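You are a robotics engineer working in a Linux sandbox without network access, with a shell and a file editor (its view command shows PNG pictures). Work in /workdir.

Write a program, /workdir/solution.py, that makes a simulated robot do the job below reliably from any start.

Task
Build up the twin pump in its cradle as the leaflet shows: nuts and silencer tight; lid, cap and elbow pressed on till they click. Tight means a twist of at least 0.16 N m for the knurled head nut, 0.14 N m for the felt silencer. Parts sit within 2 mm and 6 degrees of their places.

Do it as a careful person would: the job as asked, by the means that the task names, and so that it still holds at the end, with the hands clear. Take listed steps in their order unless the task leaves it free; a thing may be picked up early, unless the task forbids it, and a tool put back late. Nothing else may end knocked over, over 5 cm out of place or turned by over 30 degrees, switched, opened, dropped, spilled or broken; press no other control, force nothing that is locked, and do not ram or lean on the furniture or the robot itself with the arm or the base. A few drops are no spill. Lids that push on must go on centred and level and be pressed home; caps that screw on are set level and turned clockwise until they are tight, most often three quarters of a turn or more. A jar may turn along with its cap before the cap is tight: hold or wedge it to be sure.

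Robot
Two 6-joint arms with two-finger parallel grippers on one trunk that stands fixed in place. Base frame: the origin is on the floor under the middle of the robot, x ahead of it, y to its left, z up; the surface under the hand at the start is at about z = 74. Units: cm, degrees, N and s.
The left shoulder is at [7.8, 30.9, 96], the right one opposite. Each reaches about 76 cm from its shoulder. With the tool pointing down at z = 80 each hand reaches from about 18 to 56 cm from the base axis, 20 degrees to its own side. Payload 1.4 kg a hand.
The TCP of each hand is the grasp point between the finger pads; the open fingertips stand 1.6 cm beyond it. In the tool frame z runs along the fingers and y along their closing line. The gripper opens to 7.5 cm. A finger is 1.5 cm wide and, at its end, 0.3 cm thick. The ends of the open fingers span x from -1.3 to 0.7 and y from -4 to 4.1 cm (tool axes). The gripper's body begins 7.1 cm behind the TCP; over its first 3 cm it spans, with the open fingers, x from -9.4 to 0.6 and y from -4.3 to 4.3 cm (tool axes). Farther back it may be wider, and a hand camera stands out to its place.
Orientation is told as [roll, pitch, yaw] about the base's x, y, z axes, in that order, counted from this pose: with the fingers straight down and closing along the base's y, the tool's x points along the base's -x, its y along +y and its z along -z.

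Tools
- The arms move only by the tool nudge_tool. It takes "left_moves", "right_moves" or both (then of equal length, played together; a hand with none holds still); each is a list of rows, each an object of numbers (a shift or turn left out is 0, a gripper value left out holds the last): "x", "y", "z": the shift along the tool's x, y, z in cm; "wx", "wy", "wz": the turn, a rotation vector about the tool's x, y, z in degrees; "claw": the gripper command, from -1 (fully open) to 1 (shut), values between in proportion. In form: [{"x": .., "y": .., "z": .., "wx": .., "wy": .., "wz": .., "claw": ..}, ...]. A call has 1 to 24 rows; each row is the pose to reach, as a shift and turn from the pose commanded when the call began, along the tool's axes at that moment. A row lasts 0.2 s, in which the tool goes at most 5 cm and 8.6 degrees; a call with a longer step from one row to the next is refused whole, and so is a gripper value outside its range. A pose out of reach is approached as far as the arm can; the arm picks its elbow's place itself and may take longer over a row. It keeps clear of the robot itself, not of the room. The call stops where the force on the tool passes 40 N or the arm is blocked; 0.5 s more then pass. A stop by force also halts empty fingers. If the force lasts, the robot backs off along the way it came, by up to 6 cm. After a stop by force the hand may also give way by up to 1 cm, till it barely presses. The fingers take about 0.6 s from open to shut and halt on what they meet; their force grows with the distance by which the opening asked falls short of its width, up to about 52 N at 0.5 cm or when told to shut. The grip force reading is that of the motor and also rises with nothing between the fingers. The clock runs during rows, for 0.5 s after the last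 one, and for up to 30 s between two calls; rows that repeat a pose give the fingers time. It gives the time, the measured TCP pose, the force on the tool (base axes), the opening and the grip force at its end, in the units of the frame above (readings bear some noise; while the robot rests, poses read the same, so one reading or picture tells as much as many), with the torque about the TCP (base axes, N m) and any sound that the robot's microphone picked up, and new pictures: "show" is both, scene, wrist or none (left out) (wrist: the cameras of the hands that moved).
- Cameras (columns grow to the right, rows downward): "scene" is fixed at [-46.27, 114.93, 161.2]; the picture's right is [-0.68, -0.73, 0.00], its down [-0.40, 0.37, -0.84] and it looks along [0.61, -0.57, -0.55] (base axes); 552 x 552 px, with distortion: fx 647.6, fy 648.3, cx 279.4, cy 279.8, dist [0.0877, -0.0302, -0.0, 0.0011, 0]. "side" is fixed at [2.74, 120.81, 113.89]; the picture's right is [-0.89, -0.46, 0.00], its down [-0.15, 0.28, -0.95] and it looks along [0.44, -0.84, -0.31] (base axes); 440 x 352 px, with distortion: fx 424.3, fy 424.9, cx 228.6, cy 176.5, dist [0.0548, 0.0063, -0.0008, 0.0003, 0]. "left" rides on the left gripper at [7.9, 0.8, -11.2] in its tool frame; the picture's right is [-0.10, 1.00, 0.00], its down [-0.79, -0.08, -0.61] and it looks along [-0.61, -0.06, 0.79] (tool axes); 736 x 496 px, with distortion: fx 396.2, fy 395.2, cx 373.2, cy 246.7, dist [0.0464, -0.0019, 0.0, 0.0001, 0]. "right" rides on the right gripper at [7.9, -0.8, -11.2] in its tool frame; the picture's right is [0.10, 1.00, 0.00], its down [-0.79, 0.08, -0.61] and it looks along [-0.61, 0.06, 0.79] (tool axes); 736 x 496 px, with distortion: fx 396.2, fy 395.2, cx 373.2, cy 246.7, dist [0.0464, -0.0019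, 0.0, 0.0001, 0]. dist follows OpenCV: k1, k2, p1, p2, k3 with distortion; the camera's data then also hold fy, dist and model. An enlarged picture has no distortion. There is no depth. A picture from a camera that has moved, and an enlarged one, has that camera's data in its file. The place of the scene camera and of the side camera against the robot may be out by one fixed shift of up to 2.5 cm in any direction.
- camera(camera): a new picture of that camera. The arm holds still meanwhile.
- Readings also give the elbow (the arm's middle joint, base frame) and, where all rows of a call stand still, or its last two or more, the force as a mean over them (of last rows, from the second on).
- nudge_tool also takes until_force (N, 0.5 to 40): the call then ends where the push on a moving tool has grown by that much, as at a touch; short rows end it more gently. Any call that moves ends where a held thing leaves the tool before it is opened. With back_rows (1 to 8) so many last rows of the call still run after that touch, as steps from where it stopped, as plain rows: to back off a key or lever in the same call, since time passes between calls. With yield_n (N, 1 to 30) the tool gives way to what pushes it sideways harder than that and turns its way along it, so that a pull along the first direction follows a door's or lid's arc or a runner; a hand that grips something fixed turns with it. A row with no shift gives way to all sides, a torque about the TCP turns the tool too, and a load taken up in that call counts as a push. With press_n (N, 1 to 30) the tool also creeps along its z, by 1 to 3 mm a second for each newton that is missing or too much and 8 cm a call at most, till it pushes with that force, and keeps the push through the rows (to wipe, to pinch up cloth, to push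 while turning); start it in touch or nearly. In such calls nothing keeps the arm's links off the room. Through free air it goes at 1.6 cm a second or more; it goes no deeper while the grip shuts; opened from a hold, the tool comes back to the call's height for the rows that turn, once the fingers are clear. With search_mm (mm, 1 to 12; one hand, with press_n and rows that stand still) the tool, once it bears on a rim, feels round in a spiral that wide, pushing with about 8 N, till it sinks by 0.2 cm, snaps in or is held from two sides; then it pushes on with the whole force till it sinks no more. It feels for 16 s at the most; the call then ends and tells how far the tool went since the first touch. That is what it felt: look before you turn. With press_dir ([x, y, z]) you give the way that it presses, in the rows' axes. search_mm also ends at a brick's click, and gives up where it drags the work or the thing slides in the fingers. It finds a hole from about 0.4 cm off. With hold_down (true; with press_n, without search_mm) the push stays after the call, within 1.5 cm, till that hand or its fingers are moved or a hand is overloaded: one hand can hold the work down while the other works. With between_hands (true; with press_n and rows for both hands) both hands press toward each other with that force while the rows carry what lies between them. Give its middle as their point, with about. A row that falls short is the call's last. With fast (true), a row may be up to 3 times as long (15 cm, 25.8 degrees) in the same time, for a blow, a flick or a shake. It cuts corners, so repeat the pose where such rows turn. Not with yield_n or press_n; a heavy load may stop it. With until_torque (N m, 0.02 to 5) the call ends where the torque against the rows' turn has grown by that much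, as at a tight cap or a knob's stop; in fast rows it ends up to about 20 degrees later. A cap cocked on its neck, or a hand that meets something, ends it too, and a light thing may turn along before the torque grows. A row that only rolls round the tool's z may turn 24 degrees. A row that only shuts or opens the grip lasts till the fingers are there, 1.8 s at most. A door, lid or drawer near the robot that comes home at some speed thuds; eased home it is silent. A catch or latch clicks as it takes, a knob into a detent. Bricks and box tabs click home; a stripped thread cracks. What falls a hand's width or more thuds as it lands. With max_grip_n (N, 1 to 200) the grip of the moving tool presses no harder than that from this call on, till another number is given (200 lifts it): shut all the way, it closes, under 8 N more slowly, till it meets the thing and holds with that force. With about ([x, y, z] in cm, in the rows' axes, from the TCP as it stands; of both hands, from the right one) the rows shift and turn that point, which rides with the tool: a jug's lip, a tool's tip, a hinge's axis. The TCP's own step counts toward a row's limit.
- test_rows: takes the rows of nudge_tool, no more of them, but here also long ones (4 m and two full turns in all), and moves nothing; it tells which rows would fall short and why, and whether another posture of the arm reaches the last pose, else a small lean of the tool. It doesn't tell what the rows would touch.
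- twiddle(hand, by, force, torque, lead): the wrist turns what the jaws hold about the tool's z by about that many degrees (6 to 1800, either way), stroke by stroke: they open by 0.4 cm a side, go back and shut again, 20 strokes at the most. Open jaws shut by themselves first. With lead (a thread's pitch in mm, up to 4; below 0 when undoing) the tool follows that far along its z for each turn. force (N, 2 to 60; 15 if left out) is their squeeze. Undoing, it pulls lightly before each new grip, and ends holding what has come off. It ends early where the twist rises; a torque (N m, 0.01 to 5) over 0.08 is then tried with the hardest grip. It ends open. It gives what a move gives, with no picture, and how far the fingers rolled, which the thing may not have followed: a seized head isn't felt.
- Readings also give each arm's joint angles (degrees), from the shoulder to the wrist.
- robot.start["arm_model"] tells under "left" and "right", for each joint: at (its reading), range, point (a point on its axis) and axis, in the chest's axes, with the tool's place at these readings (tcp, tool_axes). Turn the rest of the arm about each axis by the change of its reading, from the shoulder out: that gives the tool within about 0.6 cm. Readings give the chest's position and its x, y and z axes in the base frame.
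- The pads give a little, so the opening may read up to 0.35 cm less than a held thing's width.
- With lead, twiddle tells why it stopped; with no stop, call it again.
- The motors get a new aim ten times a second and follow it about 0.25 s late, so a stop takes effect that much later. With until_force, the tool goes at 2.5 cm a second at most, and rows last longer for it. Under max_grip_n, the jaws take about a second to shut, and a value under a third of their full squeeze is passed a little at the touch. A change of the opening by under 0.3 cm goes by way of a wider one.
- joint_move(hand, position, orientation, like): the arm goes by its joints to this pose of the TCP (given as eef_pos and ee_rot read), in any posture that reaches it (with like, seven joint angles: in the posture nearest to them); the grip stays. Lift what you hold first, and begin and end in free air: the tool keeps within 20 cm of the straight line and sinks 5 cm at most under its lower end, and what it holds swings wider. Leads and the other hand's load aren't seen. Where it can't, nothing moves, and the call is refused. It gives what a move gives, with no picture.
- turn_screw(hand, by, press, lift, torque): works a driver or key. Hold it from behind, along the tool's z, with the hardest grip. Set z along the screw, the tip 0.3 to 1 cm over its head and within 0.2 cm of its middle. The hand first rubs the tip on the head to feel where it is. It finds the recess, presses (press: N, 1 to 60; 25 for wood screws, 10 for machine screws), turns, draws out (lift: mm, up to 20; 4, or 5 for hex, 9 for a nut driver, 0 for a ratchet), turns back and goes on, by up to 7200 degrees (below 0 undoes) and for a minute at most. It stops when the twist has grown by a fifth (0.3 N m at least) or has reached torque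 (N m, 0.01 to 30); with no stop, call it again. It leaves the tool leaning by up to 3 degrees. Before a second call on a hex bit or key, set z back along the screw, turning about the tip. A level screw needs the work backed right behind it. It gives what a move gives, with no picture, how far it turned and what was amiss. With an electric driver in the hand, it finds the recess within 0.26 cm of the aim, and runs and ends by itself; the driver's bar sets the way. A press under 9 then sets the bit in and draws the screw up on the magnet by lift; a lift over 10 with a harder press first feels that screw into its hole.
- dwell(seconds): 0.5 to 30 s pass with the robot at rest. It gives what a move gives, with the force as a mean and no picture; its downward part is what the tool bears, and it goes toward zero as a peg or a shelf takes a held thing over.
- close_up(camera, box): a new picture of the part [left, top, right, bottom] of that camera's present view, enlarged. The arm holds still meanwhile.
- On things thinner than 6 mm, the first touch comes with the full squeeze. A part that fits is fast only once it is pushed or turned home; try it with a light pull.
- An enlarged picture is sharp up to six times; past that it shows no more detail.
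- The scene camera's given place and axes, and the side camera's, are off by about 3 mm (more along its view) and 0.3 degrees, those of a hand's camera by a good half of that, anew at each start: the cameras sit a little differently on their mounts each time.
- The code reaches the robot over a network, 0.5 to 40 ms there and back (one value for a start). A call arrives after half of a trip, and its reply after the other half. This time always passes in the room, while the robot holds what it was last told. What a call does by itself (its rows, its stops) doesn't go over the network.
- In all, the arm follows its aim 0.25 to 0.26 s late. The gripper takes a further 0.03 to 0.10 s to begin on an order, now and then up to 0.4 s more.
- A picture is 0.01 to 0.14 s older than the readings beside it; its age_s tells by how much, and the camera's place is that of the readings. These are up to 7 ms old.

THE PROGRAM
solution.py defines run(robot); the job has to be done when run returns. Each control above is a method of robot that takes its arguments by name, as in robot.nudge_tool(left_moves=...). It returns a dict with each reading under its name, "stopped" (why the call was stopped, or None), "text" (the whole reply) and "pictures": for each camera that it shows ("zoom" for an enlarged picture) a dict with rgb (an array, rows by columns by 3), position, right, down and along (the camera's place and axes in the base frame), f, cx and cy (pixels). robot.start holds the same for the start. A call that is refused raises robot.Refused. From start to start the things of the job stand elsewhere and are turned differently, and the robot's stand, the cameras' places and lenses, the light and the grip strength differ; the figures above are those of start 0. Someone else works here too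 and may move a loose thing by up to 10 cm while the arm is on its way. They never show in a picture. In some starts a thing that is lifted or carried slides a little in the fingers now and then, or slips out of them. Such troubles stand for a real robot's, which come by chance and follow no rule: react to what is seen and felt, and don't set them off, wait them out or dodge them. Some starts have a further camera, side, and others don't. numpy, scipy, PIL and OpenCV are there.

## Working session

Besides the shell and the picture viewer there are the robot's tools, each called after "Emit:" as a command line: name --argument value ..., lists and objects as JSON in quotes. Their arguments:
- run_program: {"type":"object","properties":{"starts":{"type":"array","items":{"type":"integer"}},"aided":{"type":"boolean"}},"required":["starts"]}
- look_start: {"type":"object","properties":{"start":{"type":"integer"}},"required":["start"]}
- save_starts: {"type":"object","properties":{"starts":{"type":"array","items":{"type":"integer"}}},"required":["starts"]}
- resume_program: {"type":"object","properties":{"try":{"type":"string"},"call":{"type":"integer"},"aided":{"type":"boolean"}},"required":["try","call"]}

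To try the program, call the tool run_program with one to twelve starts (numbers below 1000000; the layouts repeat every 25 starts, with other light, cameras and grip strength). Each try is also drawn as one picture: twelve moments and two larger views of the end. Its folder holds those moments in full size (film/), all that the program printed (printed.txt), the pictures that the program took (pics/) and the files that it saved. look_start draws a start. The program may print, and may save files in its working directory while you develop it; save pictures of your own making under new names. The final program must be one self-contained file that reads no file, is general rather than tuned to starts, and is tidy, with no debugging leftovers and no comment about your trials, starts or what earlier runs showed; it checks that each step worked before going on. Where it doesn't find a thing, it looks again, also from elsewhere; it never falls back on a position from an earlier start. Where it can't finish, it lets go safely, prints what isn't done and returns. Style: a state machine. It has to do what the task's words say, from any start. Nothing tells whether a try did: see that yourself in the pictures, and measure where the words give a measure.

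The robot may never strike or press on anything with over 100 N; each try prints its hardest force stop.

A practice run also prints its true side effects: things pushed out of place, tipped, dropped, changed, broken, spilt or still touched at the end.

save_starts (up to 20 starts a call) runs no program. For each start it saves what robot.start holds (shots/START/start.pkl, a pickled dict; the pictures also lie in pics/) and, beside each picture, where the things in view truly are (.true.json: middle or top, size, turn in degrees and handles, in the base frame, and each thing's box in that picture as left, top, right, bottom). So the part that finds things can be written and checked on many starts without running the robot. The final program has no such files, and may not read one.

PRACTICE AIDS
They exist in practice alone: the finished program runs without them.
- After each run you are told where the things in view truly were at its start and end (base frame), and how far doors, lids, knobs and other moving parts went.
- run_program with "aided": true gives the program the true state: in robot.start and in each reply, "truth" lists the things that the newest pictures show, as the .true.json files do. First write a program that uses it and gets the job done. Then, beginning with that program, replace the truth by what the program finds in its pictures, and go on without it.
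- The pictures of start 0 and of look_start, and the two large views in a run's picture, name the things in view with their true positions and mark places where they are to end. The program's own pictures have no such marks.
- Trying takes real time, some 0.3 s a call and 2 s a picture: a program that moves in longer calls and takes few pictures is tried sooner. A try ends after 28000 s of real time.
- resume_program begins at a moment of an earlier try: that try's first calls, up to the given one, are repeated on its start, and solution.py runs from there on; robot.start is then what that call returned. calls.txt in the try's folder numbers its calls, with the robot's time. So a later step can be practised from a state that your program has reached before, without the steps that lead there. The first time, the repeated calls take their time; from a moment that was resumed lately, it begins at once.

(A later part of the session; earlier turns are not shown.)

```bash
cd /workdir && cat src/d_arm.py src/e_route.py
```

```text
# ---------------------------------------------------------------- the arms

class Chain:
    """The links of one arm. All methods take any number of postures at once."""

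    UPPER, FORE, BEND, WRIST, HAND, ASIDE = 26.4, 25.23, 13.77, 7.39, 16.64, 4.39
    LOW = np.array([-148.0, -88.0, BEND + 11, -88.0, 2.0, -118.0])
    HIGH = np.array([173.0, 118.0, 175.0, 88.0, 178.0, 118.0])

    def __init__(self, side):
        self.sign = 1.0 if side == "right" else -1.0
        self.foot = np.array([6.0, -30.0 * self.sign, 96.0])

    def forward(self, joints):
        """The places and the axes of the joints, and the tool's pose."""
        swing, lift, elbow, nod, sway, roll = np.radians(np.moveaxis(np.asarray(joints, float), -1, 0))[..., None]
        out = np.cos(swing) * [1, 0, 0] + np.sin(swing) * [0, self.sign, 0]
        across = np.cross(UP, out)

        def lean(angle):
            return np.sin(angle) * out + np.cos(angle) * UP
        pitch = lift + elbow + nod
        shoulder = self.foot + 2 * out
        middle = shoulder + self.UPPER * lean(lift)
        wrist = middle + self.FORE * lean(lift + elbow - np.radians(self.BEND))
        knuckle = wrist + self.WRIST * lean(pitch)
        z = lean(pitch) * np.sin(sway) + across * self.sign * np.cos(sway)
        flat = lean(pitch + np.pi / 2)
        x = flat * np.cos(roll) + np.cross(z, flat) * self.sign * np.sin(roll)
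        tool = np.zeros(z.shape[:-1] + (4, 4))
        tool[..., :3, :] = np.stack([x, np.cross(z, x), z, knuckle + self.HAND * z + self.ASIDE * x], -1)
        tool[..., 3, 3] = 1
        places = np.stack([shoulder - 2 * out, shoulder, middle, wrist, knuckle, knuckle], -2)
        axes = np.stack([self.sign * np.cross(out, across), across, across, across, self.sign * flat, self.sign * z], -2)
        return places, axes, tool

    def tool(self, joints):
        return self.forward(joints)[2]

    def solve(self, tool):
        """The joint angles for a pose of the tool; out of reach, the elbow is straight."""
        x, z = tool[..., :3, 0], tool[..., :3, 2]
        knuckle = tool[..., :3, 3] - self.HAND * z - self.ASIDE * x - self.foot
        out = unit(knuckle * [1, 1, 0])
        pitch = np.arctan2((z * out).sum(-1), z[..., 2]) % (2 * np.pi)
        sway = np.arcsin(np.clip((z * np.cross(UP, out)).sum(-1), -1, 1))
        far = (knuckle * out).sum(-1) - 2 - self.WRIST * np.sin(pitch)
        high = knuckle[..., 2] - self.WRIST * np.cos(pitch)
        fold = (far ** 2 + high ** 2 - self.UPPER ** 2 - self.FORE ** 2) / (2 * self.UPPER * self.FORE)
        fold = np.arccos(np.clip(fold, -1, 1))
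        lift = np.arctan2(far, high) - np.arctan2(self.FORE * np.sin(fold), self.UPPER + self.FORE * np.cos(fold))
        elbow = fold + np.radians(self.BEND)
        flat = out * np.cos(pitch)[..., None] - UP * np.sin(pitch)[..., None]
        roll = np.arctan2((x * np.cross(z, flat)).sum(-1), (x * flat).sum(-1))
        return np.degrees(np.stack([self.sign * np.arctan2(out[..., 1], out[..., 0]), lift, elbow, pitch - lift - elbow,
                                    np.pi / 2 - self.sign * sway, self.sign * roll], -1))

    def slack(self, joints):
        """Degrees left to the nearest joint limit."""
        return np.minimum(joints - self.LOW, self.HIGH - joints).min(-1)

    def rates(self, joints, point):
        """How a point that rides with the tool shifts and turns for each joint's degree, in base axes."""
        places, axes, _ = self.forward(joints)
        return np.r_[np.radians(np.cross(axes, point - places)).T, axes.T]

    def torques(self, joints):
        """The torque of the arm's weight on each joint, in N m."""
        places, axes, tool = self.forward(joints)
        hand = tool[..., :3, :] @ [-2, 0, -12, 1]
        masses = ((places[..., 1:3, :].mean(-2), 1.0, 2), (places[..., 2:4, :].mean(-2), 1.0, 3),
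                  (places[..., 4, :], 0.6, 4), (hand, 0.7, 6))
        return sum((np.cross(where[..., None, :] - places, -0.098 * mass * UP) * axes).sum(-1) * (np.arange(6) < count)
                   for where, mass, count in masses)


class Gauge:
    """Kalman filter of how the true arms differ from their readings, and of where the pump stands.

    Per arm it holds the joints' zero errors and their give under load, a step of the arm's foot,
    a step of the tool, and a further step of the tool that holds only near the present posture.
    """

    ZERO, GIVE, FOOT, TOOL, LOCAL = (slice(6 * k, 6 * k + 6) for k in range(5))
    PUMP = slice(60, 66)
    LOCAL_DOUBT = np.array([0.06, 0.06, 0.06, 0.2, 0.2, 0.2])

    def __init__(self):
        doubt = np.r_[[2.6] * 6, 0.01, 0.12, 0.25, 0.5, 0.5, 0.4, 0.15, 0.15, 0.15, 0.3, 0.6, 0.2,
                      0.08, 0.08, 0.12, 0.25, 0.25, 0.25, self.LOCAL_DOUBT]
        state = np.zeros(30)
        state[self.GIVE] = 0.0, 0.03, 0.1, 0.6, 1.0, 0.4
        self.state = np.r_[state, state, np.zeros(6)]
        self.doubt = np.diag(np.r_[doubt, doubt, np.full(6, 1e-3)] ** 2)
        self.pump_origin = None

    @property
    def pump(self):
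        return self.pump_origin @ step(self.state[self.PUMP])

    def place_pump(self, where):
        self.pump_origin = where
        self.state[self.PUMP] = 0
        self.doubt[self.PUMP, :] = self.doubt[:, self.PUMP] = 0
        self.doubt[self.PUMP, self.PUMP] = spread([2, 2, 0.06], [0.1, 0.1, 4])

    def learn(self, rows, total, offset, left):
        """Takes in a result `offset` with covariance `left`, where `total` was its covariance beforehand."""
        gain = self.doubt @ rows.T @ np.linalg.inv(total)
        self.state += gain @ offset
        self.doubt -= gain @ (total - left) @ gain.T
        self.doubt = (self.doubt + self.doubt.T) / 2

    def fade(self, first, keep):
        """Lets the local step of the arm whose states begin at `first` fade after a move."""
        local = np.arange(first + self.LOCAL.start, first + self.LOCAL.stop)
        self.state[local] *= keep
        self.doubt[local, :] *= keep
        self.doubt[:, local] *= keep
        self.doubt[local, local] += (1 - keep ** 2) * self.LOCAL_DOUBT ** 2


class Arm:
    """One arm: its readings, its true pose, and moves that allow for the friction in its joints."""

    OPEN = 7.5
    TIPS = np.array([0.0, 0.0, 1.5])
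    FRICTION = np.array([0.22, 0.72, 0.52, 0.5, 0.5, 0.38])
    PLAY = np.array([0.15, 0.03, 0.0, 0.0, 0.08, 0.03])
    JERK = np.array([0.08, 0.14, 0.14, 0.14, 0.08, 0.12])
    SAG = np.array([0.5, 1.4, 1.3, 1.5, 3.0, 2.0])
    STIFFNESS = np.radians([80, 80, 80, 10, 10, 10])
    SUBSETS = np.array(list(itertools.product((0.0, 1.0), repeat=6)))

    def __init__(self, robot, side, gauge):
        self.robot, self.side, self.gauge = robot, side, gauge
        self.chain = Chain(side)
        self.first = 0 if side == "left" else 30
        self.mount = camera_mount(side)
        self.friction, self.sag = self.FRICTION.copy(), np.zeros(6)
        self.joints, self.clicks = None, 0
        self.take(robot.start)
        self.aim, self.astray = self.joints.copy(), True
        # The joints' errors are known to all but cancel at the fingertips.
        posture = np.array([0.0, 26.0, 94.0, 60.0, 90.0, 0.0])
        rows = self.sensitivity(posture)[:3]
        miss = step_of(inverse(self.true(posture)) @ shifted(self.chain.tool(posture), -0.4 * UP))[:3]
        total, noise = rows @ gauge.doubt @ rows.T, 0.3 ** 2 * np.eye(3)
        share = total @ np.linalg.inv(total + noise)
        gauge.learn(rows, total, share @ miss, share @ noise)

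    # -- readings and true poses

    def take(self, reply):
        turned = Rotation.from_euler("xyz", reply[self.side + "_ee_rot"], degrees=True).as_matrix()
        joints = self.chain.solve(pose(reply[self.side + "_eef_pos"], turned @ DOWNWARD))
        if self.joints is not None:
            self.gauge.fade(self.first, 0.98 * np.exp(-norm(joints - self.joints) / 25))
        self.joints = joints
        self.width = float(reply[self.side + "_width"])
        self.force = np.array(reply[self.side + "_wrist_force"], float)
        self.reply = reply
        heard = reply.get("text", "").partition("heard:")[2]
        self.clicks += "snap" in heard or "click" in heard

    def errors(self, part):
        return self.gauge.state[self.first:self.first + 30][part]

    def foot_step(self):
        foot = pose(self.chain.foot)
        return foot @ step(self.errors(Gauge.FOOT)) @ inverse(foot)

    def bend(self, joints):
        return self.errors(Gauge.ZERO) + self.errors(Gauge.GIVE) * self.chain.torques(joints)

    def true(self, joints):
        """The tool's true pose at these readings."""
        return self.foot_step() @ self.chain.tool(joints + self.bend(joints)) @ step(
            self.errors(Gauge.TOOL) + self.errors(Gauge.LOCAL))

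    def joints_for(self, tool):
        """The readings at which the tool truly has this pose."""
        links = self.chain.solve(inverse(self.foot_step()) @ tool @ inverse(
            step(self.errors(Gauge.TOOL) + self.errors(Gauge.LOCAL))))
        return links - self.bend(links - self.errors(Gauge.ZERO))

    def slack(self, joints):
        return np.minimum(self.chain.slack(joints), (joints + self.bend(joints))[..., 2] - Chain.LOW[2])

    @property
    def links(self):
        """The readings less the play in the gears."""
        return self.joints - self.PLAY * np.clip((self.aim - self.joints) / 0.3, -1, 1)

    @property
    def tool(self):
        return self.true(self.links)

    @property
    def camera(self):
        return self.tool @ self.mount

    def sensitivity(self, joints):
        """How the tool's true pose, as a step in its own frame, changes with the gauge's states."""
        tool = self.true(joints)
        rates = np.kron(np.eye(2), tool[:3, :3].T) @ self.chain.rates(joints + self.bend(joints), tool[:3, 3])
        rows = np.zeros((6, len(self.gauge.state)))
        rows[:, self.first:self.first + 30] = np.c_[
            rates, rates * self.chain.torques(joints), adjoint(inverse(tool) @ pose(self.chain.foot)), np.eye(6), np.eye(6)]
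        return rows

    # -- moves

    def claw(self, width):
        return float(np.clip(1 - 2 * width / self.OPEN, -1, 1))

    def send(self, aims, width=None, **options):
        """Plays these joint aims as rows of one call. False if it was stopped or fell short."""
        back = inverse(self.chain.tool(self.aim))
        rows = [dict(zip(("x", "y", "z", "wx", "wy", "wz"), map(float, step_of(back @ tool))))
                for tool in self.chain.tool(np.array(aims))]
        if width is not None:
            rows = [dict(row, claw=self.claw(width)) for row in rows]
        self.take(self.robot.nudge_tool(**{self.side + "_moves": rows}, **options))
        self.aim = np.array(aims[-1])
        if self.reply["stopped"] or "out of reach" in self.reply["text"] or np.abs(self.aim - self.joints).max() > 14:
            self.aim, self.astray = self.joints.copy(), True
            return False
        return True

    def leads(self, way):
        """How far the aims must run ahead for the joints to move this way against their friction."""
        return np.where(way == 0, self.aim - self.joints, self.sag + way * self.friction)

    def learn_leads(self, way):
        """Takes note of how far the joints lag after they have moved this way in free air."""
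        miss = self.aim - self.joints - self.leads(way)
        usual = miss.clip(-0.4, 0.4)
        self.sag = np.clip(self.sag + 0.15 * usual + 0.7 * (miss - usual).clip(-self.SAG / 2, self.SAG / 2), -self.SAG, self.SAG)
        self.astray = self.astray or (np.abs(self.sag) >= self.SAG).any()
        self.friction = np.clip(self.friction + 0.06 * usual * way, 0.5 * self.FRICTION, 1.6 * self.FRICTION)

    def strain(self, force, point, joints):
        """How far the aims must lie beyond the joints for a point of the tool to push with this force."""
        rates = self.chain.rates(joints, carry(self.chain.tool(joints), point))
        return np.degrees(rates[:3].T @ force) / 100 / self.STIFFNESS

    def follow(self, path, pace=4.0, push=None, **options):
        """Moves through these readings, gently at both ends, at `pace` cm a row at most. False if stopped.

        With `push`, the fingertips bear down with so many newtons all along.
        """
        path, stride = np.r_[[self.joints], path], 3 if options.get("fast") else 1
        tools = self.chain.tool(path)
        shifts = np.linalg.norm(np.diff(tools[:, :3, 3], axis=0), axis=1)
        turns = Rotation.from_matrix(tools[:-1, :3, :3].transpose(0, 2, 1) @ tools[1:, :3, :3]).magnitude()
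        swings = np.abs(np.diff(path[:, :3], axis=0)).max(1)
        needs = [shifts / pace, np.degrees(turns) / min(1.7 * pace + 1, 7.5 * stride), swings / min(1.5 + 2 * pace, 8)]
        run = np.r_[0, np.cumsum(np.max(needs, 0) + 1e-6)]
        ease = 2.5 if path[-1, 2] < 70 and run[-1] > 1.5 else 1.0
        count = int(np.ceil(run[-1] + (1 + ease) / 2))
        speeds = np.minimum(np.minimum(np.arange(count) + 0.5, (np.arange(count)[::-1] + 0.5) / ease), 1.0)
        marks = np.r_[0, np.cumsum(speeds)] * run[-1] / speeds.sum()
        stations = np.stack([np.interp(marks, run, column) for column in path.T], 1)
        aims, turning, change = [], stations[0], np.zeros(6)
        idle = self.aim - self.joints if push is None else self.sag
        for station in stations[1:]:
            moved = np.abs(station - turning) > 0.08
            change = np.where(moved, np.where((station - turning) * change > 0, change, 0) + station - turning, change)
            turning = np.where(moved, station, turning)
            aims.append(station + np.where(change == 0, idle, self.leads(np.sign(change)))
                        + self.strain(-(push or 0) * UP, self.TIPS, station))
        while len(aims):
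            rows = self.short_rows(aims, stride)
            aims = rows[24:]
            if not self.send(rows[:24], **options):
                return False
        if push is None and run[-1] > 3:
            self.learn_leads(np.sign(change) * (np.abs(change) > 1))
        return True

    def short_rows(self, aims, stride=1):
        """Keeps the aims short of the joints' ends, and splits rows that would be refused as too long."""
        rows, pending = [self.aim], list(np.clip(aims, Chain.LOW - 1.5, Chain.HIGH + 1.5)[::-1])
        while pending:
            move = step_of(inverse(self.chain.tool(rows[-1])) @ self.chain.tool(pending[-1]))
            if max(norm(move[:3]) / 4.8, norm(move[3:]) / 8.4) > stride:
                pending.append((rows[-1] + pending[-1]) / 2)
            else:
                rows.append(pending.pop())
        return rows[1:]

    def glide(self, goal, pace=1.5, **options):
        """Moves the tool straight to a true pose. False if it was stopped."""
        return self.follow(self.joints_for(between(self.tool, goal)), pace, **options)

    def eased(self, tools):
        """The readings along these poses, as far as they go, with the tool leaning outward where the arm needs it."""
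        across = np.cross(unit((tools[0, :3, 3] - self.chain.foot) * [1, 1, 0]), UP) @ tools[0, :3, :3]
        joints = self.joints_for(tools[:, None] @ np.array([swung(self.TIPS, lean * across) for lean in range(25)]))
        fits = self.slack(joints) > min(self.slack(self.joints) - 0.3, 1.0)
        count = max(np.argmin(np.r_[fits.any(1), False]), 1)
        return joints[np.arange(count), np.maximum.accumulate(fits.argmax(1))[:count]]

    def miss(self, goal, point):
        """What is left to go, in base axes, at a point of the tool."""
        tool = self.tool
        return np.r_[carry(goal, point) - carry(tool, point), turn_of(goal[:3, :3] @ tool[:3, :3].T)]

    def rates(self, point):
        return self.chain.rates(self.joints, carry(self.chain.tool(self.joints), point))

    def best_change(self, miss, point, scales):
        """The change of the joints that best removes the miss, sparing joints whose jerks would do more harm."""
        rates = self.rates(point) / scales[:, None]
        used = rates * self.SUBSETS[:, None, :]
        changes = np.linalg.solve(used.transpose(0, 2, 1) @ used + 0.02 * np.eye(6),
                                  (used.transpose(0, 2, 1) @ (miss / scales))[..., None])[..., 0]
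        costs = ((changes @ rates.T - miss / scales) ** 2).sum(1) + self.SUBSETS @ ((self.JERK * rates) ** 2).sum(0)
        return changes[np.argmin(costs[1:]) + 1]

    def creep(self, goal, point, scales):
        """One small move toward a true pose, in free air."""
        change = self.best_change(self.miss(goal, point), point, scales)
        before, way = self.joints, np.sign(change)
        aim = self.links + change + self.leads(way) + self.PLAY * way
        aim = np.where(way * (aim - self.aim) < np.abs(change) * 0.6, self.aim + 0.6 * change, aim)
        self.send(self.short_rows([np.where(way == 0, self.aim, aim)]))
        self.learn_leads(way * (way * (self.joints - before) > 0.25))

    def settle(self, goal, point=(0, 0, 0), across=0.06, along=0.12, angle=1.0, tries=8):
        """Brings a point of the tool to its place in free air, within these bounds. True if it got there."""
        scales = np.array([across, across, along, angle, angle, 0.7 * angle])
        for attempt in range(tries + 1):
            miss = self.miss(goal, point) / scales
            if max(norm(miss[:2]), abs(miss[2]), norm(miss[3:])) < 1 + 0.08 * attempt:
                return True
            if attempt < tries:
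                self.creep(goal, point, scales)
        return False

    def bear(self, force, point):
        """Makes a point of the tool push with this force, in base axes, from where it is."""
        aim = self.joints + self.sag + self.strain(force, point, self.joints)
        self.send(self.short_rows([(self.aim + aim) / 2, aim]))

    def relax(self):
        self.bear(np.zeros(3), self.TIPS)

    def grip(self, width, rows=1):
        self.send([self.aim] * rows, width)

    def regain(self):
        """Makes the aim known again after the robot has moved it by itself. Needs free air."""
        aim = self.chain.tool(self.aim)
        angles = Rotation.from_matrix(aim[:3, :3] @ DOWNWARD).as_euler("xyz", degrees=True)
        with contextlib.suppress(self.robot.Refused):
            self.take(self.robot.joint_move(hand=self.side, position=aim[:3, 3].tolist(), orientation=angles.tolist(),
                                            like=list(self.reply[self.side + "_joint angles"])))
            self.astray, self.sag = False, np.zeros(6)

    # -- pictures

    def picture(self):
        return View(self.robot.camera(camera=self.side)["pictures"][self.side])

    def close_up(self, lens, points, sharpness=55.0):
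        """An enlarged picture of these points of the camera's frame, with at most so many pixels to the cm."""
        pixels = lens.project(points).clip(0, lens.size - 1)
        least = lens.focal[0] / (sharpness * points[:, 2].mean())
        size = np.clip(max((np.ptp(pixels, axis=0) / lens.size).max() * 1.1, least), 0.17, 1) * lens.size
        corner = np.clip((pixels.min(0) + pixels.max(0) - size) / 2, 0, lens.size - size)
        box = [int(value) for value in np.r_[corner, corner + size]]
        return View(self.robot.close_up(camera=self.side, box=box)["pictures"]["zoom"])


# ---------------------------------------------------------------- room to move

class Space:
    """The room that an arm has among obstacles, with a given opening and load."""

    ROOMY, HIGH = 1.7, 7.8

    def __init__(self, arm, obstacles, width, load=None):
        self.arm, self.obstacles = arm, obstacles
        self.hand = self.centres, self.radii = hand_balls(arm.side, width)
        self.low = self.centres[:, 2] > -0.5
        if load is not None:
            self.centres = np.r_[self.centres, load]
            self.radii = np.r_[self.radii, np.zeros(len(load))]
            self.low = np.r_[self.low, np.ones(len(load), bool)]

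    def gaps(self, joints, enough=ROOMY, graze=0.0):
        """The narrowest gap at each posture. Fingertips and load may come `graze` nearer to the table."""
        return np.minimum(*self.room(joints, enough, graze))

    def room(self, joints, enough=ROOMY, graze=0.0):
        """For each posture, the gap to the obstacles and the height over the table."""
        tools = self.arm.true(joints)
        centres = self.centres @ tools[:, :3, :3].transpose(0, 2, 1) + tools[:, None, :3, 3]
        places, axes, _ = self.arm.chain.forward(joints)
        motor = -self.arm.chain.sign * axes[:, 4]
        links = [places[:, 2] + share * (places[:, 3] - places[:, 2]) for share in (0.3, 0.5, 0.7, 0.85, 1.0)]
        links += [places[:, 3:5].mean(1), places[:, 4] + 3.5 * motor, places[:, 4] + 6.5 * motor]
        centres = np.concatenate([centres, np.stack(links, 1)], 1)
        radii = np.r_[self.radii, np.full(len(links), 4.6)]
        above = centres[..., 2] - radii - TABLE + graze * np.r_[self.low, np.zeros(len(links))]
        gaps = np.minimum(self.obstacles.gaps(centres, radii, enough).min(1), self.own_gaps(joints, enough))
        return gaps, above.min(1)

    def own_gaps(self, joints, enough):
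        """How near the hand comes to the trunk and to its own arm, by the readings, as the robot itself judges it."""
        (centres, radii), (places, _, tools) = self.hand, self.arm.chain.forward(joints)
        centres = centres @ tools[:, :3, :3].transpose(0, 2, 1) + tools[:, None, :3, 3]
        upper, offsets = unit(places[:, 2:3] - places[:, 1:2]), centres - places[:, 1:2]
        along = (offsets * upper).sum(2, keepdims=True).clip(0, Chain.UPPER)
        gaps = [np.linalg.norm(offsets - along * upper, axis=2) - radii - 5.5,
                np.linalg.norm((centres - self.arm.chain.foot)[..., :2], axis=2) - radii - 6.6,
                TRUNK.gaps(centres, radii, enough + 0.9) - 0.9]
        return np.min(gaps, (0, 2))

    def route(self, start, goal):
        """Readings along a clear way between two postures, or None."""
        ends = np.array([start, goal])
        end_gaps, end_heights = self.room(ends)
        end_places = self.arm.chain.tool(ends)[:, :3, 3]
        if end_gaps[1] < -0.4 or self.arm.slack(goal) < -1.5:
            return None

        def leg(a, b):
            count = int(np.abs((b - a) * [1.0, 1.0, 0.8, 0.5, 0.4, 0.3]).max() / 1.2) + 1
            return a + np.outer(np.arange(1, count + 1) / count, b - a)

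        def clear(joints):
            away = np.linalg.norm(self.arm.chain.tool(joints)[:, None, :3, 3] - end_places, axis=2)
            gaps, heights = self.room(joints)
            roomy = gaps >= np.minimum((end_gaps - 0.15 + 0.15 * away).min(1), self.ROOMY - 0.2)
            high = heights >= np.minimum((end_heights - 0.5 + 0.25 * away).min(1), self.HIGH)
            return roomy & high & (self.arm.slack(joints) > min(self.arm.slack(ends).min() - 0.1, 0))

        if clear(leg(start, goal)).all():
            return leg(start, goal)
        random = np.random.default_rng(0)
        for count, wander in ((60, 1.0), (150, 1.6)):
            nodes = start + np.outer(random.uniform(-0.5, 1.5, count).clip(0, 1), goal - start)
            change = random.normal(size=(count, 6)) * [4, 0, 9, 6, 4, 8] * wander
            change[:, 1] = -random.uniform(2, 32 * wander, count)
            change[:, 3] -= change[:, 1] * random.uniform(0.3, 1, count) + change[:, 2]
            nodes = nodes + change
            raised = np.array([shifted(tool, UP * rise) for tool in self.arm.true(ends) for rise in (2, 4, 7, 11, 16)])
            nodes = np.r_[self.arm.joints_for(raised), nodes]
            nodes = nodes[self.arm.slack(nodes) > 3]
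            nodes = np.r_[ends, nodes[clear(nodes)]]
            lengths = np.linalg.norm((nodes[:, None] - nodes) * [1.0, 1.0, 0.8, 0.5, 0.4, 0.3], axis=2) + 4
            lengths[0, 1] = lengths[1, 0] = np.inf
            checked = set()
            for _ in range(4 * count):
                total, before = dijkstra(np.where(np.isfinite(lengths), lengths, 0), indices=1, return_predecessors=True)
                if not np.isfinite(total[0]):
                    break
                stops = [0]
                while stops[-1] != 1:
                    stops.append(before[stops[-1]])
                for a, b in zip(stops, stops[1:]):
                    if (a, b) not in checked and not clear(leg(nodes[a], nodes[b])).all():
                        lengths[a, b] = lengths[b, a] = np.inf
                        break
                    checked.add((a, b))
                else:
                    return np.concatenate([leg(nodes[a], nodes[b]) for a, b in zip(stops, stops[1:])])
        return None
```

```bash
cd /workdir && cat src/f_bench.py
```

```text
# ---------------------------------------------------------------- what stands on the table

def upright_poses(places, yaws, z):
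    """Level poses at each of the places with each of the yaws."""
    poses = np.array([pose([0, 0, z], yaw=yaw) for yaw in yaws])[None].repeat(len(places), 0)
    poses[..., :2, 3] = np.asarray(places)[:, None, :2]
    return poses.reshape(-1, 4, 4)


class Bench:
    """What is known of the table: the pump with its fitted parts, the loose parts and the furniture.

    `margin` is the gap that the hands keep to all this when they go for a part: the usual one, or the least.
    """

    NEAR_EDGE = 16.5
    MARGINS = 0.3, 0.08
    BARE_PUMP = pump_shape()

    def __init__(self, gauge):
        self.gauge, self.margin = gauge, self.MARGINS[0]
        self.loose, self.fitted, self.fixtures = [], [], []
        self.leaflets = self.votes = None

    # -- the pump and the furniture

    def find_pump(self, view, camera):
        """Looks for the cradle anywhere on the table. Returns the fit of the pump, or None."""
        poses = inverse(camera) @ upright_poses(np.mgrid[25:70, -60:60].reshape(2, -1).T, [0], BED)
        match, shown = CRADLE_PAINT.match(view, poses)
        best = np.argmax(match * (shown > 0.6))
        fit = Fit(view, self.BARE_PUMP, poses[best], spread([1.5, 1.5, 1.0], [1.0, 1.0, 3.0])).run()
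        return fit if match[best] > 0.55 and fit.score > 0.55 else None

    def place_pump(self, where):
        self.gauge.place_pump(pose([*where[:2, 3], BED], yaw=yaw_of(where)))
        places = np.mgrid[16:32:1.0, -48:49:1.5].reshape(2, -1).T + where[:2, 3]
        self.leaflets = upright_poses(places, range(-12, 13, 3), TABLE)
        self.votes = np.zeros(len(self.leaflets))

    def note_leaflet(self, view, camera, cover):
        """Adds up, for each place where the leaflet may stand, how well its rim fits this picture."""
        hidden = self.mask(view, camera, Shape().add(cover, camera), 25.0)
        inward = unit(np.clip(LEAFLET_RIM, [0.6, -20, 2], [14.3, 20, 26]) - LEAFLET_RIM)
        poses = inverse(camera) @ self.leaflets
        for points, gain, loss in ((LEAFLET_RIM + 0.9 * inward, 1, 1), (LEAFLET_RIM - 1.1 * inward, -1, 0)):
            seen = points @ poses[:, :3, :3].transpose(0, 2, 1) + poses[:, None, :3, 3]
            pixels = view.project(seen)
            cells = pixels.clip(0, view.size - 1).astype(int)
            shown = view.holds(pixels) & (seen[..., 2] > 5) & ~hidden[cells[..., 1], cells[..., 0]]
            paper = view.colour("paper", pixels)
            self.votes += (shown * (gain * paper - loss * (1 - paper))).sum(1)

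    def furniture(self):
        """The robot's trunk, the wall, the rails at the table's ends and the leaflet."""
        shape = Shape().add(TRUNK)
        if self.leaflets is None:
            return shape
        x, y = self.gauge.pump[:2, 3]
        shape.prism(outline(4, 300, 0, (x + 49, y)), TABLE, 200)
        for end in (y - 66, y + 67):
            shape.prism(outline(80, 6, 0, (x + 12, end)), TABLE, TABLE + 5)
            shape.prism(outline(10, 8, 0, (x + 45, end)), TABLE, 200)
        likely = self.leaflets[self.votes >= self.votes.max() - 3]
        corners = LEAFLET.solids[0].corners
        return shape.solid(np.concatenate([carry(where, corners) for where in likely[::len(likely) // 40 + 1]]))

    def assembly(self, without=None):
        """The pump with the parts fitted so far, in its own frame."""
        shape = Shape().add(self.BARE_PUMP)
        for part in self.fitted:
            if part is not without:
                shape.add(part.kind.shape, part.pose)
        return shape

    def obstacles(self, without=None):
        shape = self.furniture()
        if self.leaflets is None:
            return shape.prism(outline(70, 200, 0, (55, 0)), TABLE, TABLE + 19)
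        shape.add(self.assembly(without), self.gauge.pump, edges=False)
        for fixture, where in self.fixtures:
            shape.add(fixture, where, edges=False)
        for part in self.loose:
            if part is not without:
                shape.add(part.kind.shape, part.pose, edges=False)
        return shape

    def blinds(self):
        """What may hide loose parts."""
        return self.furniture().add(self.assembly(), self.gauge.pump, edges=False)

    def floor(self, spacing):
        """A grid over the table top that is within reach, and which of its points are free of furniture."""
        x, y = self.gauge.pump[:2, 3]
        grid = np.stack(np.meshgrid(np.arange(self.NEAR_EDGE + 1, x + 42, spacing), np.arange(y - 60, y + 61, spacing),
                                    [TABLE], indexing="ij"), -1)[:, :, 0]
        reach = np.hypot(grid[..., 0] - 6, np.abs(grid[..., 1]) - 30)
        return grid, (reach < 79) & (np.abs(carry(inverse(self.gauge.pump), grid)[..., :2]) > [6.5, 11.3]).any(-1)

    # -- loose parts

    def parts(self, kind):
        """The loose parts of a kind, upright or fallen."""
        return [part for part in self.loose if part.kind.upright is kind]

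    @staticmethod
    def mask(view, camera, blinds, depth=None):
        """The pixels at which something stands before the table."""
        columns, rows = np.meshgrid(*(np.arange(0, count, 4) + 1.5 for count in view.size))
        rays = view.rays(np.c_[columns.ravel(), rows.ravel()]) @ camera[:3, :3].T
        if depth is None:
            depth = ((camera[2, 3] - TABLE - 0.1) / np.maximum(-rays[:, 2], 0.2))[:, None]
        hidden = blinds.hides(camera[:3, 3], camera[:3, 3] + rays * depth, 0.12).reshape(columns.shape)
        return cv2.dilate(hidden.astype(np.uint8), np.ones((2, 2))).repeat(4, 0).repeat(4, 1) > 0

    @staticmethod
    def well_seen(lens, camera, points, far=55.0):
        """Which of these points lie in the picture, near enough and steeply enough below the camera."""
        seen = carry(inverse(camera), points)
        distance = np.linalg.norm(seen, axis=-1)
        steep = camera[2, 3] - points[..., 2] > np.minimum(0.012 * distance, 0.55) * distance
        return (seen[..., 2] > 4) & lens.holds(lens.project(seen)) & (distance < far) & steep

    def candidates(self, view, camera, hidden, kind, rest):
        """Poses at which the colours of this kind show, the best first."""
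        spacing = 0.3 if kind.radius < 3 else 0.45
        grid, free = self.floor(spacing)
        colour, probes, _ = kind.paint.groups[0]
        tops = grid + UP * (rest + probes[0, :, 2].mean())
        free &= self.well_seen(view, camera, tops)
        pixels = view.project(carry(inverse(camera), tops[free]))
        cells = pixels.astype(int)
        coloured = np.zeros(free.shape, np.uint8)
        coloured[free] = (view.colour(colour, pixels) > 0.5) & ~hidden[cells[:, 1], cells[:, 0]]
        away = cv2.distanceTransform(1 - coloured, cv2.DIST_L2, 3) * spacing
        hollow = kind in (SLEEVE, GASKET)
        poses = upright_poses(grid[free & (away < (2.6 if hollow else 0.5))], range(0, kind.period or 1, 15), TABLE + rest)
        match, shown = kind.paint.match(view, inverse(camera) @ poses, hidden)
        match *= (shown > 0.65) * (0.9 + 0.1 * shown)
        order = np.argsort(-match)[:(match > 0.72).sum()]
        return poses[order]

    def scan(self, view, camera, cover, kinds):
        """Brings the list of loose parts up to date with a picture, looking for parts of these kinds."""
        hidden = self.mask(view, camera, self.blinds().add(cover, camera))
        for part in self.loose:
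            if self.should_show(view, camera, hidden, part):
                part.belief -= 1
        self.loose = [part for part in self.loose if part.belief > 0]
        explained = Shape()
        for kind in KINDS:
            for form in [kind] + kind.fallen:
                if form in kinds:
                    self.spot(view, camera, cover, hidden, form, Shape().add(explained))
            for part in self.parts(kind):
                explained.add(part.body(), part.pose, edges=False)
        self.note_fixtures()

    def spot(self, view, camera, cover, hidden, kind, explained):
        """Enters the parts of one kind that show where nothing `explained` does."""
        eye = camera[:3, 3]
        for rest in kind.rests:
            poses = self.candidates(view, camera, hidden, kind, rest)
            for _ in range(6):
                rays = poses[:, :3, 3] + UP * kind.height - eye
                poses = poses[~explained.hides(eye, eye + rays * (TABLE - eye[2]) / rays[:, 2:], 0.2)]
                if not len(poses):
                    break
                part = Part(kind, poses[0], rest)
                if self.identify(view, camera, cover, hidden, part):
                    self.note(part)
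                    explained.add(part.body(), part.pose, edges=False)
                apart = np.linalg.norm(poses[:, :2, 3] - poses[0, :2, 3], axis=1) > 0.6 * kind.radius + 0.6
                turned = poses[:, :3, 0] @ poses[0, :3, 0] < 0.9
                poses = poses[apart | turned & (kind is not kind.upright)]

    def identify(self, view, camera, cover, hidden, part):
        """Tells whether a supposed part is truly there, and sets its pose and rank by its edges."""
        kind, worth = part.kind, 1 / (1 + (norm(part.place - camera[:3, 3]) / 70) ** 2)
        for known in self.loose:
            turned = wrap(yaw_of(known.pose) - yaw_of(part.pose), kind.period or 1e-6)
            if known.kind is kind and norm(known.place - part.place) < 0.8 and abs(turned) < 15 and known.rank > 0.8 * worth:
                return True
        doubt = spread([0.35, 0.35, 0.12], [2 * kind.LEAN, 2 * kind.LEAN, 8 if kind.period else 0.1])
        fit = Fit(view, kind.shape, inverse(camera) @ part.pose, doubt, cover).run(1, 400)
        paints = [kind.paint, STAND_PAINT] if part.fixture is STAND else [kind.paint]
        match = min(paint.match(view, fit.pose[None], hidden)[0][0] for paint in paints)
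        part.pose, part.rank = camera @ fit.pose, fit.score * match * worth
        return fit.score > 0.62 and match > 0.75

    def note(self, part):
        """Enters a sighting: as a known part, or as a new one that takes the place of doubtful, less marked ones."""
        rivals = [known for known in self.loose if known.clashes(part)]
        twins = [known for known in rivals if known.kind.upright is part.kind.upright]
        if twins:
            twins[0].confirm(part)
            self.loose = [known for known in self.loose if known not in twins[1:]]
        elif all(known.belief < 3 and KINDS.index(known.kind.upright) > KINDS.index(part.kind.upright) for known in rivals):
            self.loose = [known for known in self.loose if known not in rivals] + [part]

    def should_show(self, view, camera, hidden, part):
        """Tells whether nothing keeps this part from showing in the picture, and yet its colours don't."""
        corners = carry(part.pose, part.kind.hull)
        others = Shape()
        for other in self.loose:
            if other is not part:
                others.add(other.kind.shape, other.pose, edges=False)
        if not self.well_seen(view, camera, corners, 45).all() or others.hides(camera[:3, 3], corners, 0.5).any():
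            return False
        near = upright_poses(part.place[:2] + np.mgrid[-1:1.1:0.25, -1:1.1:0.25].reshape(2, -1).T,
                             [yaw_of(part.pose)], part.place[2])
        match, shown = part.kind.paint.match(view, inverse(camera) @ near, hidden)
        return shown.min() > 0.95 and match.max() < 0.6

    def note_fixtures(self):
        """The pipe's holder and the gaskets' stands stay where these parts were seen on them."""
        for part in self.loose:
            if part.fixture and part.belief > 1:
                self.fixtures = [(shape, where) for shape, where in self.fixtures if norm((where[:3, 3] - part.place)[:2]) > 4]
                self.fixtures.append((part.fixture, shifted(part.level, -part.rest * UP)))
```

```bash
cd /workdir && sed -n 1,270p src/g_hand.py
```

```text
# ---------------------------------------------------------------- looking and handling

class Trouble(Exception):
    """A step did not go as planned."""


def withdrawn(tools, straight, rise):
    """Tool poses lifted by `rise`: straight up for the first stretch, then also back along the fingers."""
    back = UP - tools[..., :3, 2]
    lifted = np.array(tools)
    lifted[..., :3, 3] += min(rise, straight) * UP + max(rise - straight, 0) * back / back[..., 2:]
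    return lifted


class Hand(Arm):
    """An arm at work on the bench."""

    CLEAR = 8.5
    RAKE_WIDTH, RAKE_PUSH, SCREW_PUSH = 1.0, 6.0, 3.0
    FIRM, TIGHT = 0.37, 0.48
    RAKES = np.array([leaning(sway, tilt) @ turn([0, 0, roll]) for sway in (-40, -15, 0, 15, 40)
                      for tilt in (-20, 0, 15, 30, 40, 45, 50, 55, 60, 64) for roll in (-90, -65, -45, -28, 0, 28, 45, 65, 90)])
    TRUNK_RAKES = np.array([leaning(sway, tilt) @ turn([0, 0, roll]) for sway in (-30, -10, 10, 30)
                            for tilt in (-45, -37, -32) for roll in (-90, -60, -10, 10, 60, 90)])

    def __init__(self, robot, side, bench):
        super().__init__(robot, side, bench.gauge)
        self.bench, self.other = bench, None
        self.lens = View(robot.start["pictures"][side])
        self.part = self.grasp = self.hold = self.first_hold = None
        self.random = np.random.default_rng(0)

    # -- getting about

    def bulk(self):
        """The room that this arm takes up."""
        centres = np.r_[carry(self.tool, hand_balls(self.side, self.width)[0]), self.chain.forward(self.joints)[0][2:]]
        shape = Shape().solid((centres[:, None] + 4.5 * np.r_[np.eye(3), -np.eye(3)]).reshape(-1, 3))
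        return shape.prism(circle(7, self.chain.foot[:2], 8), 86, 125)

    def obstacles(self, without=None):
        return self.bench.obstacles(without).add(self.other.bulk())

    def travel(self, joints, width=None):
        """Goes to a posture by a clear way. The fingers first go to `width`, where nothing is in their way."""
        obstacles = self.obstacles()
        if width is not None and abs(width - self.width) > 0.2:
            if min(Space(self, obstacles, each).gaps(self.joints[None])[0] for each in np.linspace(self.width, width, 4)) < 0.5:
                self.back_off()
            self.grip(width)
        load = carry(self.hold, self.part.kind.bulk) if self.part else None
        path = Space(self, obstacles, self.width, load).route(self.joints, joints)
        if path is None:
            raise Trouble("no clear way")
        if not self.follow(path, 3.0 if self.part else 4.0):
            raise Trouble("the arm was stopped on its way")
        if self.astray:
            self.regain()

    def slide(self, goal, pace=1.5, **options):
        if not self.glide(goal, pace, **options):
            raise Trouble("the hand met something")

    def park(self):
        sign = self.chain.sign
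        joints = self.joints_for(pose([22, -52 * sign, 102], leaning(-50 * sign, 5)))
        if np.abs(joints - self.joints).max() > 8:
            self.travel(joints)

    def rate(self, tools, width, obstacles, straight, rise, need, spare=2.0):
        """The cost of working at each of these poses and of leaving it upward; infinite if that can't be done."""
        costs, space = np.zeros(len(tools)), Space(self, obstacles, width)
        heights = np.linspace(0, rise, int(rise / 2.2) + 2)
        postures = [self.joints_for(withdrawn(tools, straight, height)) for height in heights]
        slack = np.min([self.slack(joints) for joints in postures], 0)
        costs += np.where(slack > spare, 0.1 * np.maximum(12 - slack, 0) + 0.003 * np.abs(postures[0][:, 5]), np.inf)
        narrowest = np.full(len(tools), 1.2)
        for joints in postures:
            alive = np.flatnonzero(np.isfinite(costs) & (narrowest > need))
            if len(alive):
                narrowest[alive] = np.minimum(narrowest[alive], space.gaps(joints[alive], 1.2, graze=2.0))
        return np.where(narrowest > need, costs + 2 * (1.2 - narrowest), np.inf)

    def pick_costs(self, kind, grasp, poses, obstacles):
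        """For each pose of a part, the cost of the best way to reach it with this grasp, and that way."""
        ways = poses[:, None] @ kind.alike(np.eye(4))
        costs = self.rate(grasp.tool(ways.reshape(-1, 4, 4)), grasp.wide, obstacles, 1.5, self.CLEAR, self.bench.margin)
        costs = costs.reshape(len(poses), -1)
        return costs.min(1), ways[np.arange(len(poses)), costs.argmin(1)]

    def hook(self, part, shift, obstacles, shunned):
        """The best way to set a fingertip behind an edge of a part to rake it along, and its cost.

        Ways like the `shunned` ones cost more.
        """
        kind, ahead, level = part.kind, unit(shift), part.level
        rotations = np.r_[turn([0, 0, heading(part.place - self.chain.foot)]) @ self.RAKES, self.TRUNK_RAKES]
        points, fingers = finger_ends(self.RAKE_WIDTH) @ rotations.transpose(0, 2, 1), rotations[:, :, 2]
        lows = points[..., 2].min(1)

        def section(dip):
            """What of the fingers lies within `dip` of their lowest point: its middle, and its outline about that."""
            under = np.where(points[..., 2:] < lows[:, None, None] + dip, points, np.nan)
            middles = np.c_[(np.nanmax(under, 1) + np.nanmin(under, 1))[:, :2] / 2, lows + dip]
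            return middles, np.nan_to_num((under - middles[:, None]) * [1, 1, 0])

        fronts = [middles @ ahead + (outlines @ ahead).max(1) for middles, outlines in map(section, (0.1, 0.6))]
        slopes = np.degrees(np.arctan2(0.5, fronts[1] - fronts[0]))
        tilts = np.degrees(np.arccos(-fingers[:, 2]))
        costs = 0.02 * tilts + 0.12 * np.maximum(35 - slopes, 0) + 0.003 * (1 + unit(fingers * [1, 1, 0]) @ ahead) * tilts ** 2
        for hook in shunned:
            costs += 3 * (Rotation.from_matrix(hook.tool(level)[:3, :3].T @ rotations).magnitude() < 0.35)
        dips = [min(0.6, kind.rim - 0.1)]
        middles, outlines = section(dips[0])
        behind = kind.extent(-ahead @ level[:3, :3], (outlines @ level[:3, :3])[..., :2]).max(1) + 0.15
        places, totals = [level[:3, 3] - behind[:, None] * ahead + kind.rim * UP - middles], [costs]
        for x, y, radius in kind.holes:
            dips.append(min(0.6 * radius, 0.6))
            middles, outlines = section(dips[-1])
            places.append(carry(level, [x, y, kind.rim]) - middles)
            totals.append(np.where(np.linalg.norm(outlines, axis=2).max(1) < radius, costs + (1 if radius > 0.4 else 4), np.inf))
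        tools = np.tile(np.eye(4), (len(places) * len(rotations), 1, 1))
        tools[:, :3, :3], tools[:, :3, 3] = np.tile(rotations, (len(places), 1, 1)), np.concatenate(places)
        totals = np.concatenate(totals)
        for share, rise in ((0, self.CLEAR), (1, self.CLEAR), (0.5, 1.0)):
            totals[totals > 14] = np.inf
            alive = np.flatnonzero(np.isfinite(totals))
            if not len(alive):
                return np.inf, None
            totals[alive] += self.rate(pose(share * shift) @ tools[alive], self.RAKE_WIDTH, obstacles, 1.5, rise,
                                       1.6 * self.bench.margin) / 3
        best = np.argmin(totals)
        edge, way = divmod(best, len(rotations))
        return totals[best], Grasp(inverse(tools[best]) @ level, self.RAKE_WIDTH, round(tilts[way]), dips[edge], 0.0)

    def outlooks(self, count=200):
        """Random postures high over the table."""
        draws = self.random.uniform([20, -80, 90, -10, -115], [62, 80, 112, 55, 115], (8 * count, 5))
        joints = self.joints_for(np.array([
            pose(self.chain.foot * [1, 1, 0] + far * level_dir(swing) + z * UP, leaning(swing, tilt) @ turn([0, 0, roll]))
            for far, swing, z, tilt, roll in draws]))
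        joints = joints[self.slack(joints) > 6]
        gaps, heights = Space(self, self.obstacles(), self.OPEN).room(joints, 4.0)
        return joints[(gaps > 3.5) & (heights > 12)][:count]

    def sees(self, joints, points, blinds, far=52.0):
        """For each posture, how steeply the camera sees each point; 0 where it doesn't see it well."""
        cover, values = self.cover(), []
        for camera in self.true(joints) @ self.mount:
            seen = carry(inverse(camera), points)
            good = Bench.well_seen(self.lens, camera, points, far) & self.lens.holds(self.lens.project(seen), 35)
            good[good] = ~cover.hides(np.zeros(3), seen[good], 0.5) & ~blinds.hides(camera[:3, 3], points[good], 0.8)
            values.append(good * ((camera[2, 3] - points[:, 2]) / np.linalg.norm(seen, axis=1)) ** 2)
        return np.array(values)

    # -- looking

    def cover(self, load=True):
        """What the hand puts before its camera, in the camera's frame."""
        shape = Shape().add(hand_cover(self.width), inverse(self.mount))
        return shape.add(self.part.kind.shape, inverse(self.mount) @ self.hold) if self.part and load else shape

    def zoom(self, points, sharpness=55.0):
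        return self.close_up(self.lens, carry(inverse(self.camera), points), sharpness)

    def find_mount(self):
        """Finds how the camera sits on the hand, from the fingers at two openings."""
        doubt = adjoint(self.mount) @ spread(0.12, 0.25) @ adjoint(self.mount).T
        for width in (2.6, self.OPEN):
            self.grip(width, 3)
            fit = Fit(self.picture(), finger_shape(self.side, self.width), inverse(self.mount), doubt).run(2, 500)
            if fit.score > 0.4:
                self.mount, doubt = inverse(fit.pose), fit.left

    def sight(self, view, shape, where, own, cover, on_pump=False, keep=2, tries=800):
        """Fits a shape that should stand at `where`, give or take `own` and what the gauge leaves open."""
        rows = -adjoint(inverse(where) @ self.tool) @ self.sensitivity(self.links)
        if on_pump:
            rows[:, Gauge.PUMP] = adjoint(inverse(where) @ self.gauge.pump)
        doubt = rows @ self.gauge.doubt @ rows.T + own
        return Fit(view, shape, inverse(self.camera) @ where, doubt, cover).run(keep, tries), rows

    def trust(self, fit, rows):
        self.gauge.learn(rows, fit.doubt, fit.offset, fit.left)

    def see_pump(self, view, extra=None, keep=2, tries=800):
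        """Sets the gauge by the pump in this picture. True if the pump showed well enough."""
        cover = self.cover()
        if extra:
            cover.add(extra.kind.shape, inverse(self.camera) @ self.gauge.pump @ extra.pose)
        fit, rows = self.sight(view, self.bench.assembly(), self.gauge.pump, spread(0.01, 0.05), cover, True, keep, tries)
        if fit.score > 0.55 and fit.count > 90:
            self.trust(fit, rows)
            return True
        return False

    def coloured(self, view, kind, fit, blinds, groups):
        """Tells whether a fitted part shows in the colours of its kind, or in the first few of them."""
        hidden = self.bench.mask(view, self.camera, blinds.add(self.cover(), self.camera))
        return kind.paint.match(view, fit.pose[None], hidden, groups)[0][0] > 0.6

    def look_around(self, kinds):
        """Brings what is known of the table up to date with a new picture, and returns the picture."""
        view = self.picture()
        self.see_pump(view)
        self.bench.note_leaflet(view, self.camera, self.cover())
        self.bench.scan(view, self.camera, self.cover(), kinds)
        return view

    def see_part(self, part, doubt):
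        """Measures a loose part anew from close by. True if it is there, False if not, None if too much of it is hidden."""
        kind = part.kind
        view = self.zoom(carry(part.pose, kind.hull * [1 + 2 * doubt / kind.radius, 1 + 2 * doubt / kind.radius, 1]))
        cover = self.cover().add(self.bench.obstacles(part), inverse(self.camera))
        own = spread([doubt, doubt, 0.04], [kind.LEAN, kind.LEAN, 8 * doubt if kind.period else 0.1])
        fit, rows = self.sight(view, kind.shape, part.level, own, cover)
        if fit.count < 25:
            return None
        plainly = fit.score > 0.8 and fit.count > 50
        if fit.score < 0.55 or not self.coloured(view, kind, fit, self.bench.blinds(), 1 if plainly else None):
            return False
        self.trust(fit, rows)
        part.pose, part.rank, part.belief = self.camera @ fit.pose, fit.score, Part.SURE
        return True

    def see_seated(self, part, sharpness=40.0):
        """Measures how a part sits on the pump, near where it should. True if it shows there."""
        kind = part.kind
        view = self.zoom(carry(self.gauge.pump @ part.pose, kind.hull * max(2.6 / kind.radius, 1)), sharpness)
        self.see_pump(view, part)
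        cover = self.cover().add(self.bench.assembly(part), inverse(self.camera) @ self.gauge.pump)
        doubt = spread([0.08, 0.08, 0.3], [1.5, 1.5, 2.0 if kind.period else 0.1])
        fit, _ = self.sight(view, kind.shape, self.gauge.pump @ part.pose, doubt, cover, True)
        if fit.score < 0.55 or fit.count < 25 or not self.coloured(view, kind, fit, Shape(), 1):
            return False
        part.pose = inverse(self.gauge.pump) @ self.camera @ fit.pose
        return True

    @property
    def holds(self):
        return self.part is not None and abs(self.width - self.grasp.width + 0.15) < 0.45

    def feel_hold(self):
        if not self.holds:
            raise Trouble("the %s is not in the fingers" % self.part.kind.name)

    def see_hold(self, view):
        """Measures how the part lies in the fingers. Raises Trouble if it isn't there."""
        kind, cover = self.part.kind, self.cover(load=False).add(self.bench.assembly(), inverse(self.camera) @ self.gauge.pump)
        self.feel_hold()
        lever = adjoint(inverse(self.first_hold) @ pose([0, 0, 1.0]))

        def fitted(shift, swing, tries):
            doubt = lever @ spread([shift, 0.04, shift], [0.8, swing, 0.8]) @ lever.T
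            return Fit(view, kind.shape, inverse(self.mount) @ self.first_hold, doubt, cover).run(2, tries)
        fit = fitted(0.1, 1.5, 300)
        if fit.score < 0.78:
            slid = fitted(0.6, 10.0, 1500)
            if slid.score > max(fit.score + 0.08, 0.65) and slid.count > 0.75 * fit.count:
                fit = slid
        if fit.score < 0.45:
            raise Trouble("the %s doesn't show in the fingers" % kind.name)
        self.hold = self.mount @ fit.pose
        if norm(fit.offset[:3]) > 0.3 or norm(fit.offset[3:]) > 4:
            self.first_hold = self.hold

    @property
    def askew(self):
```

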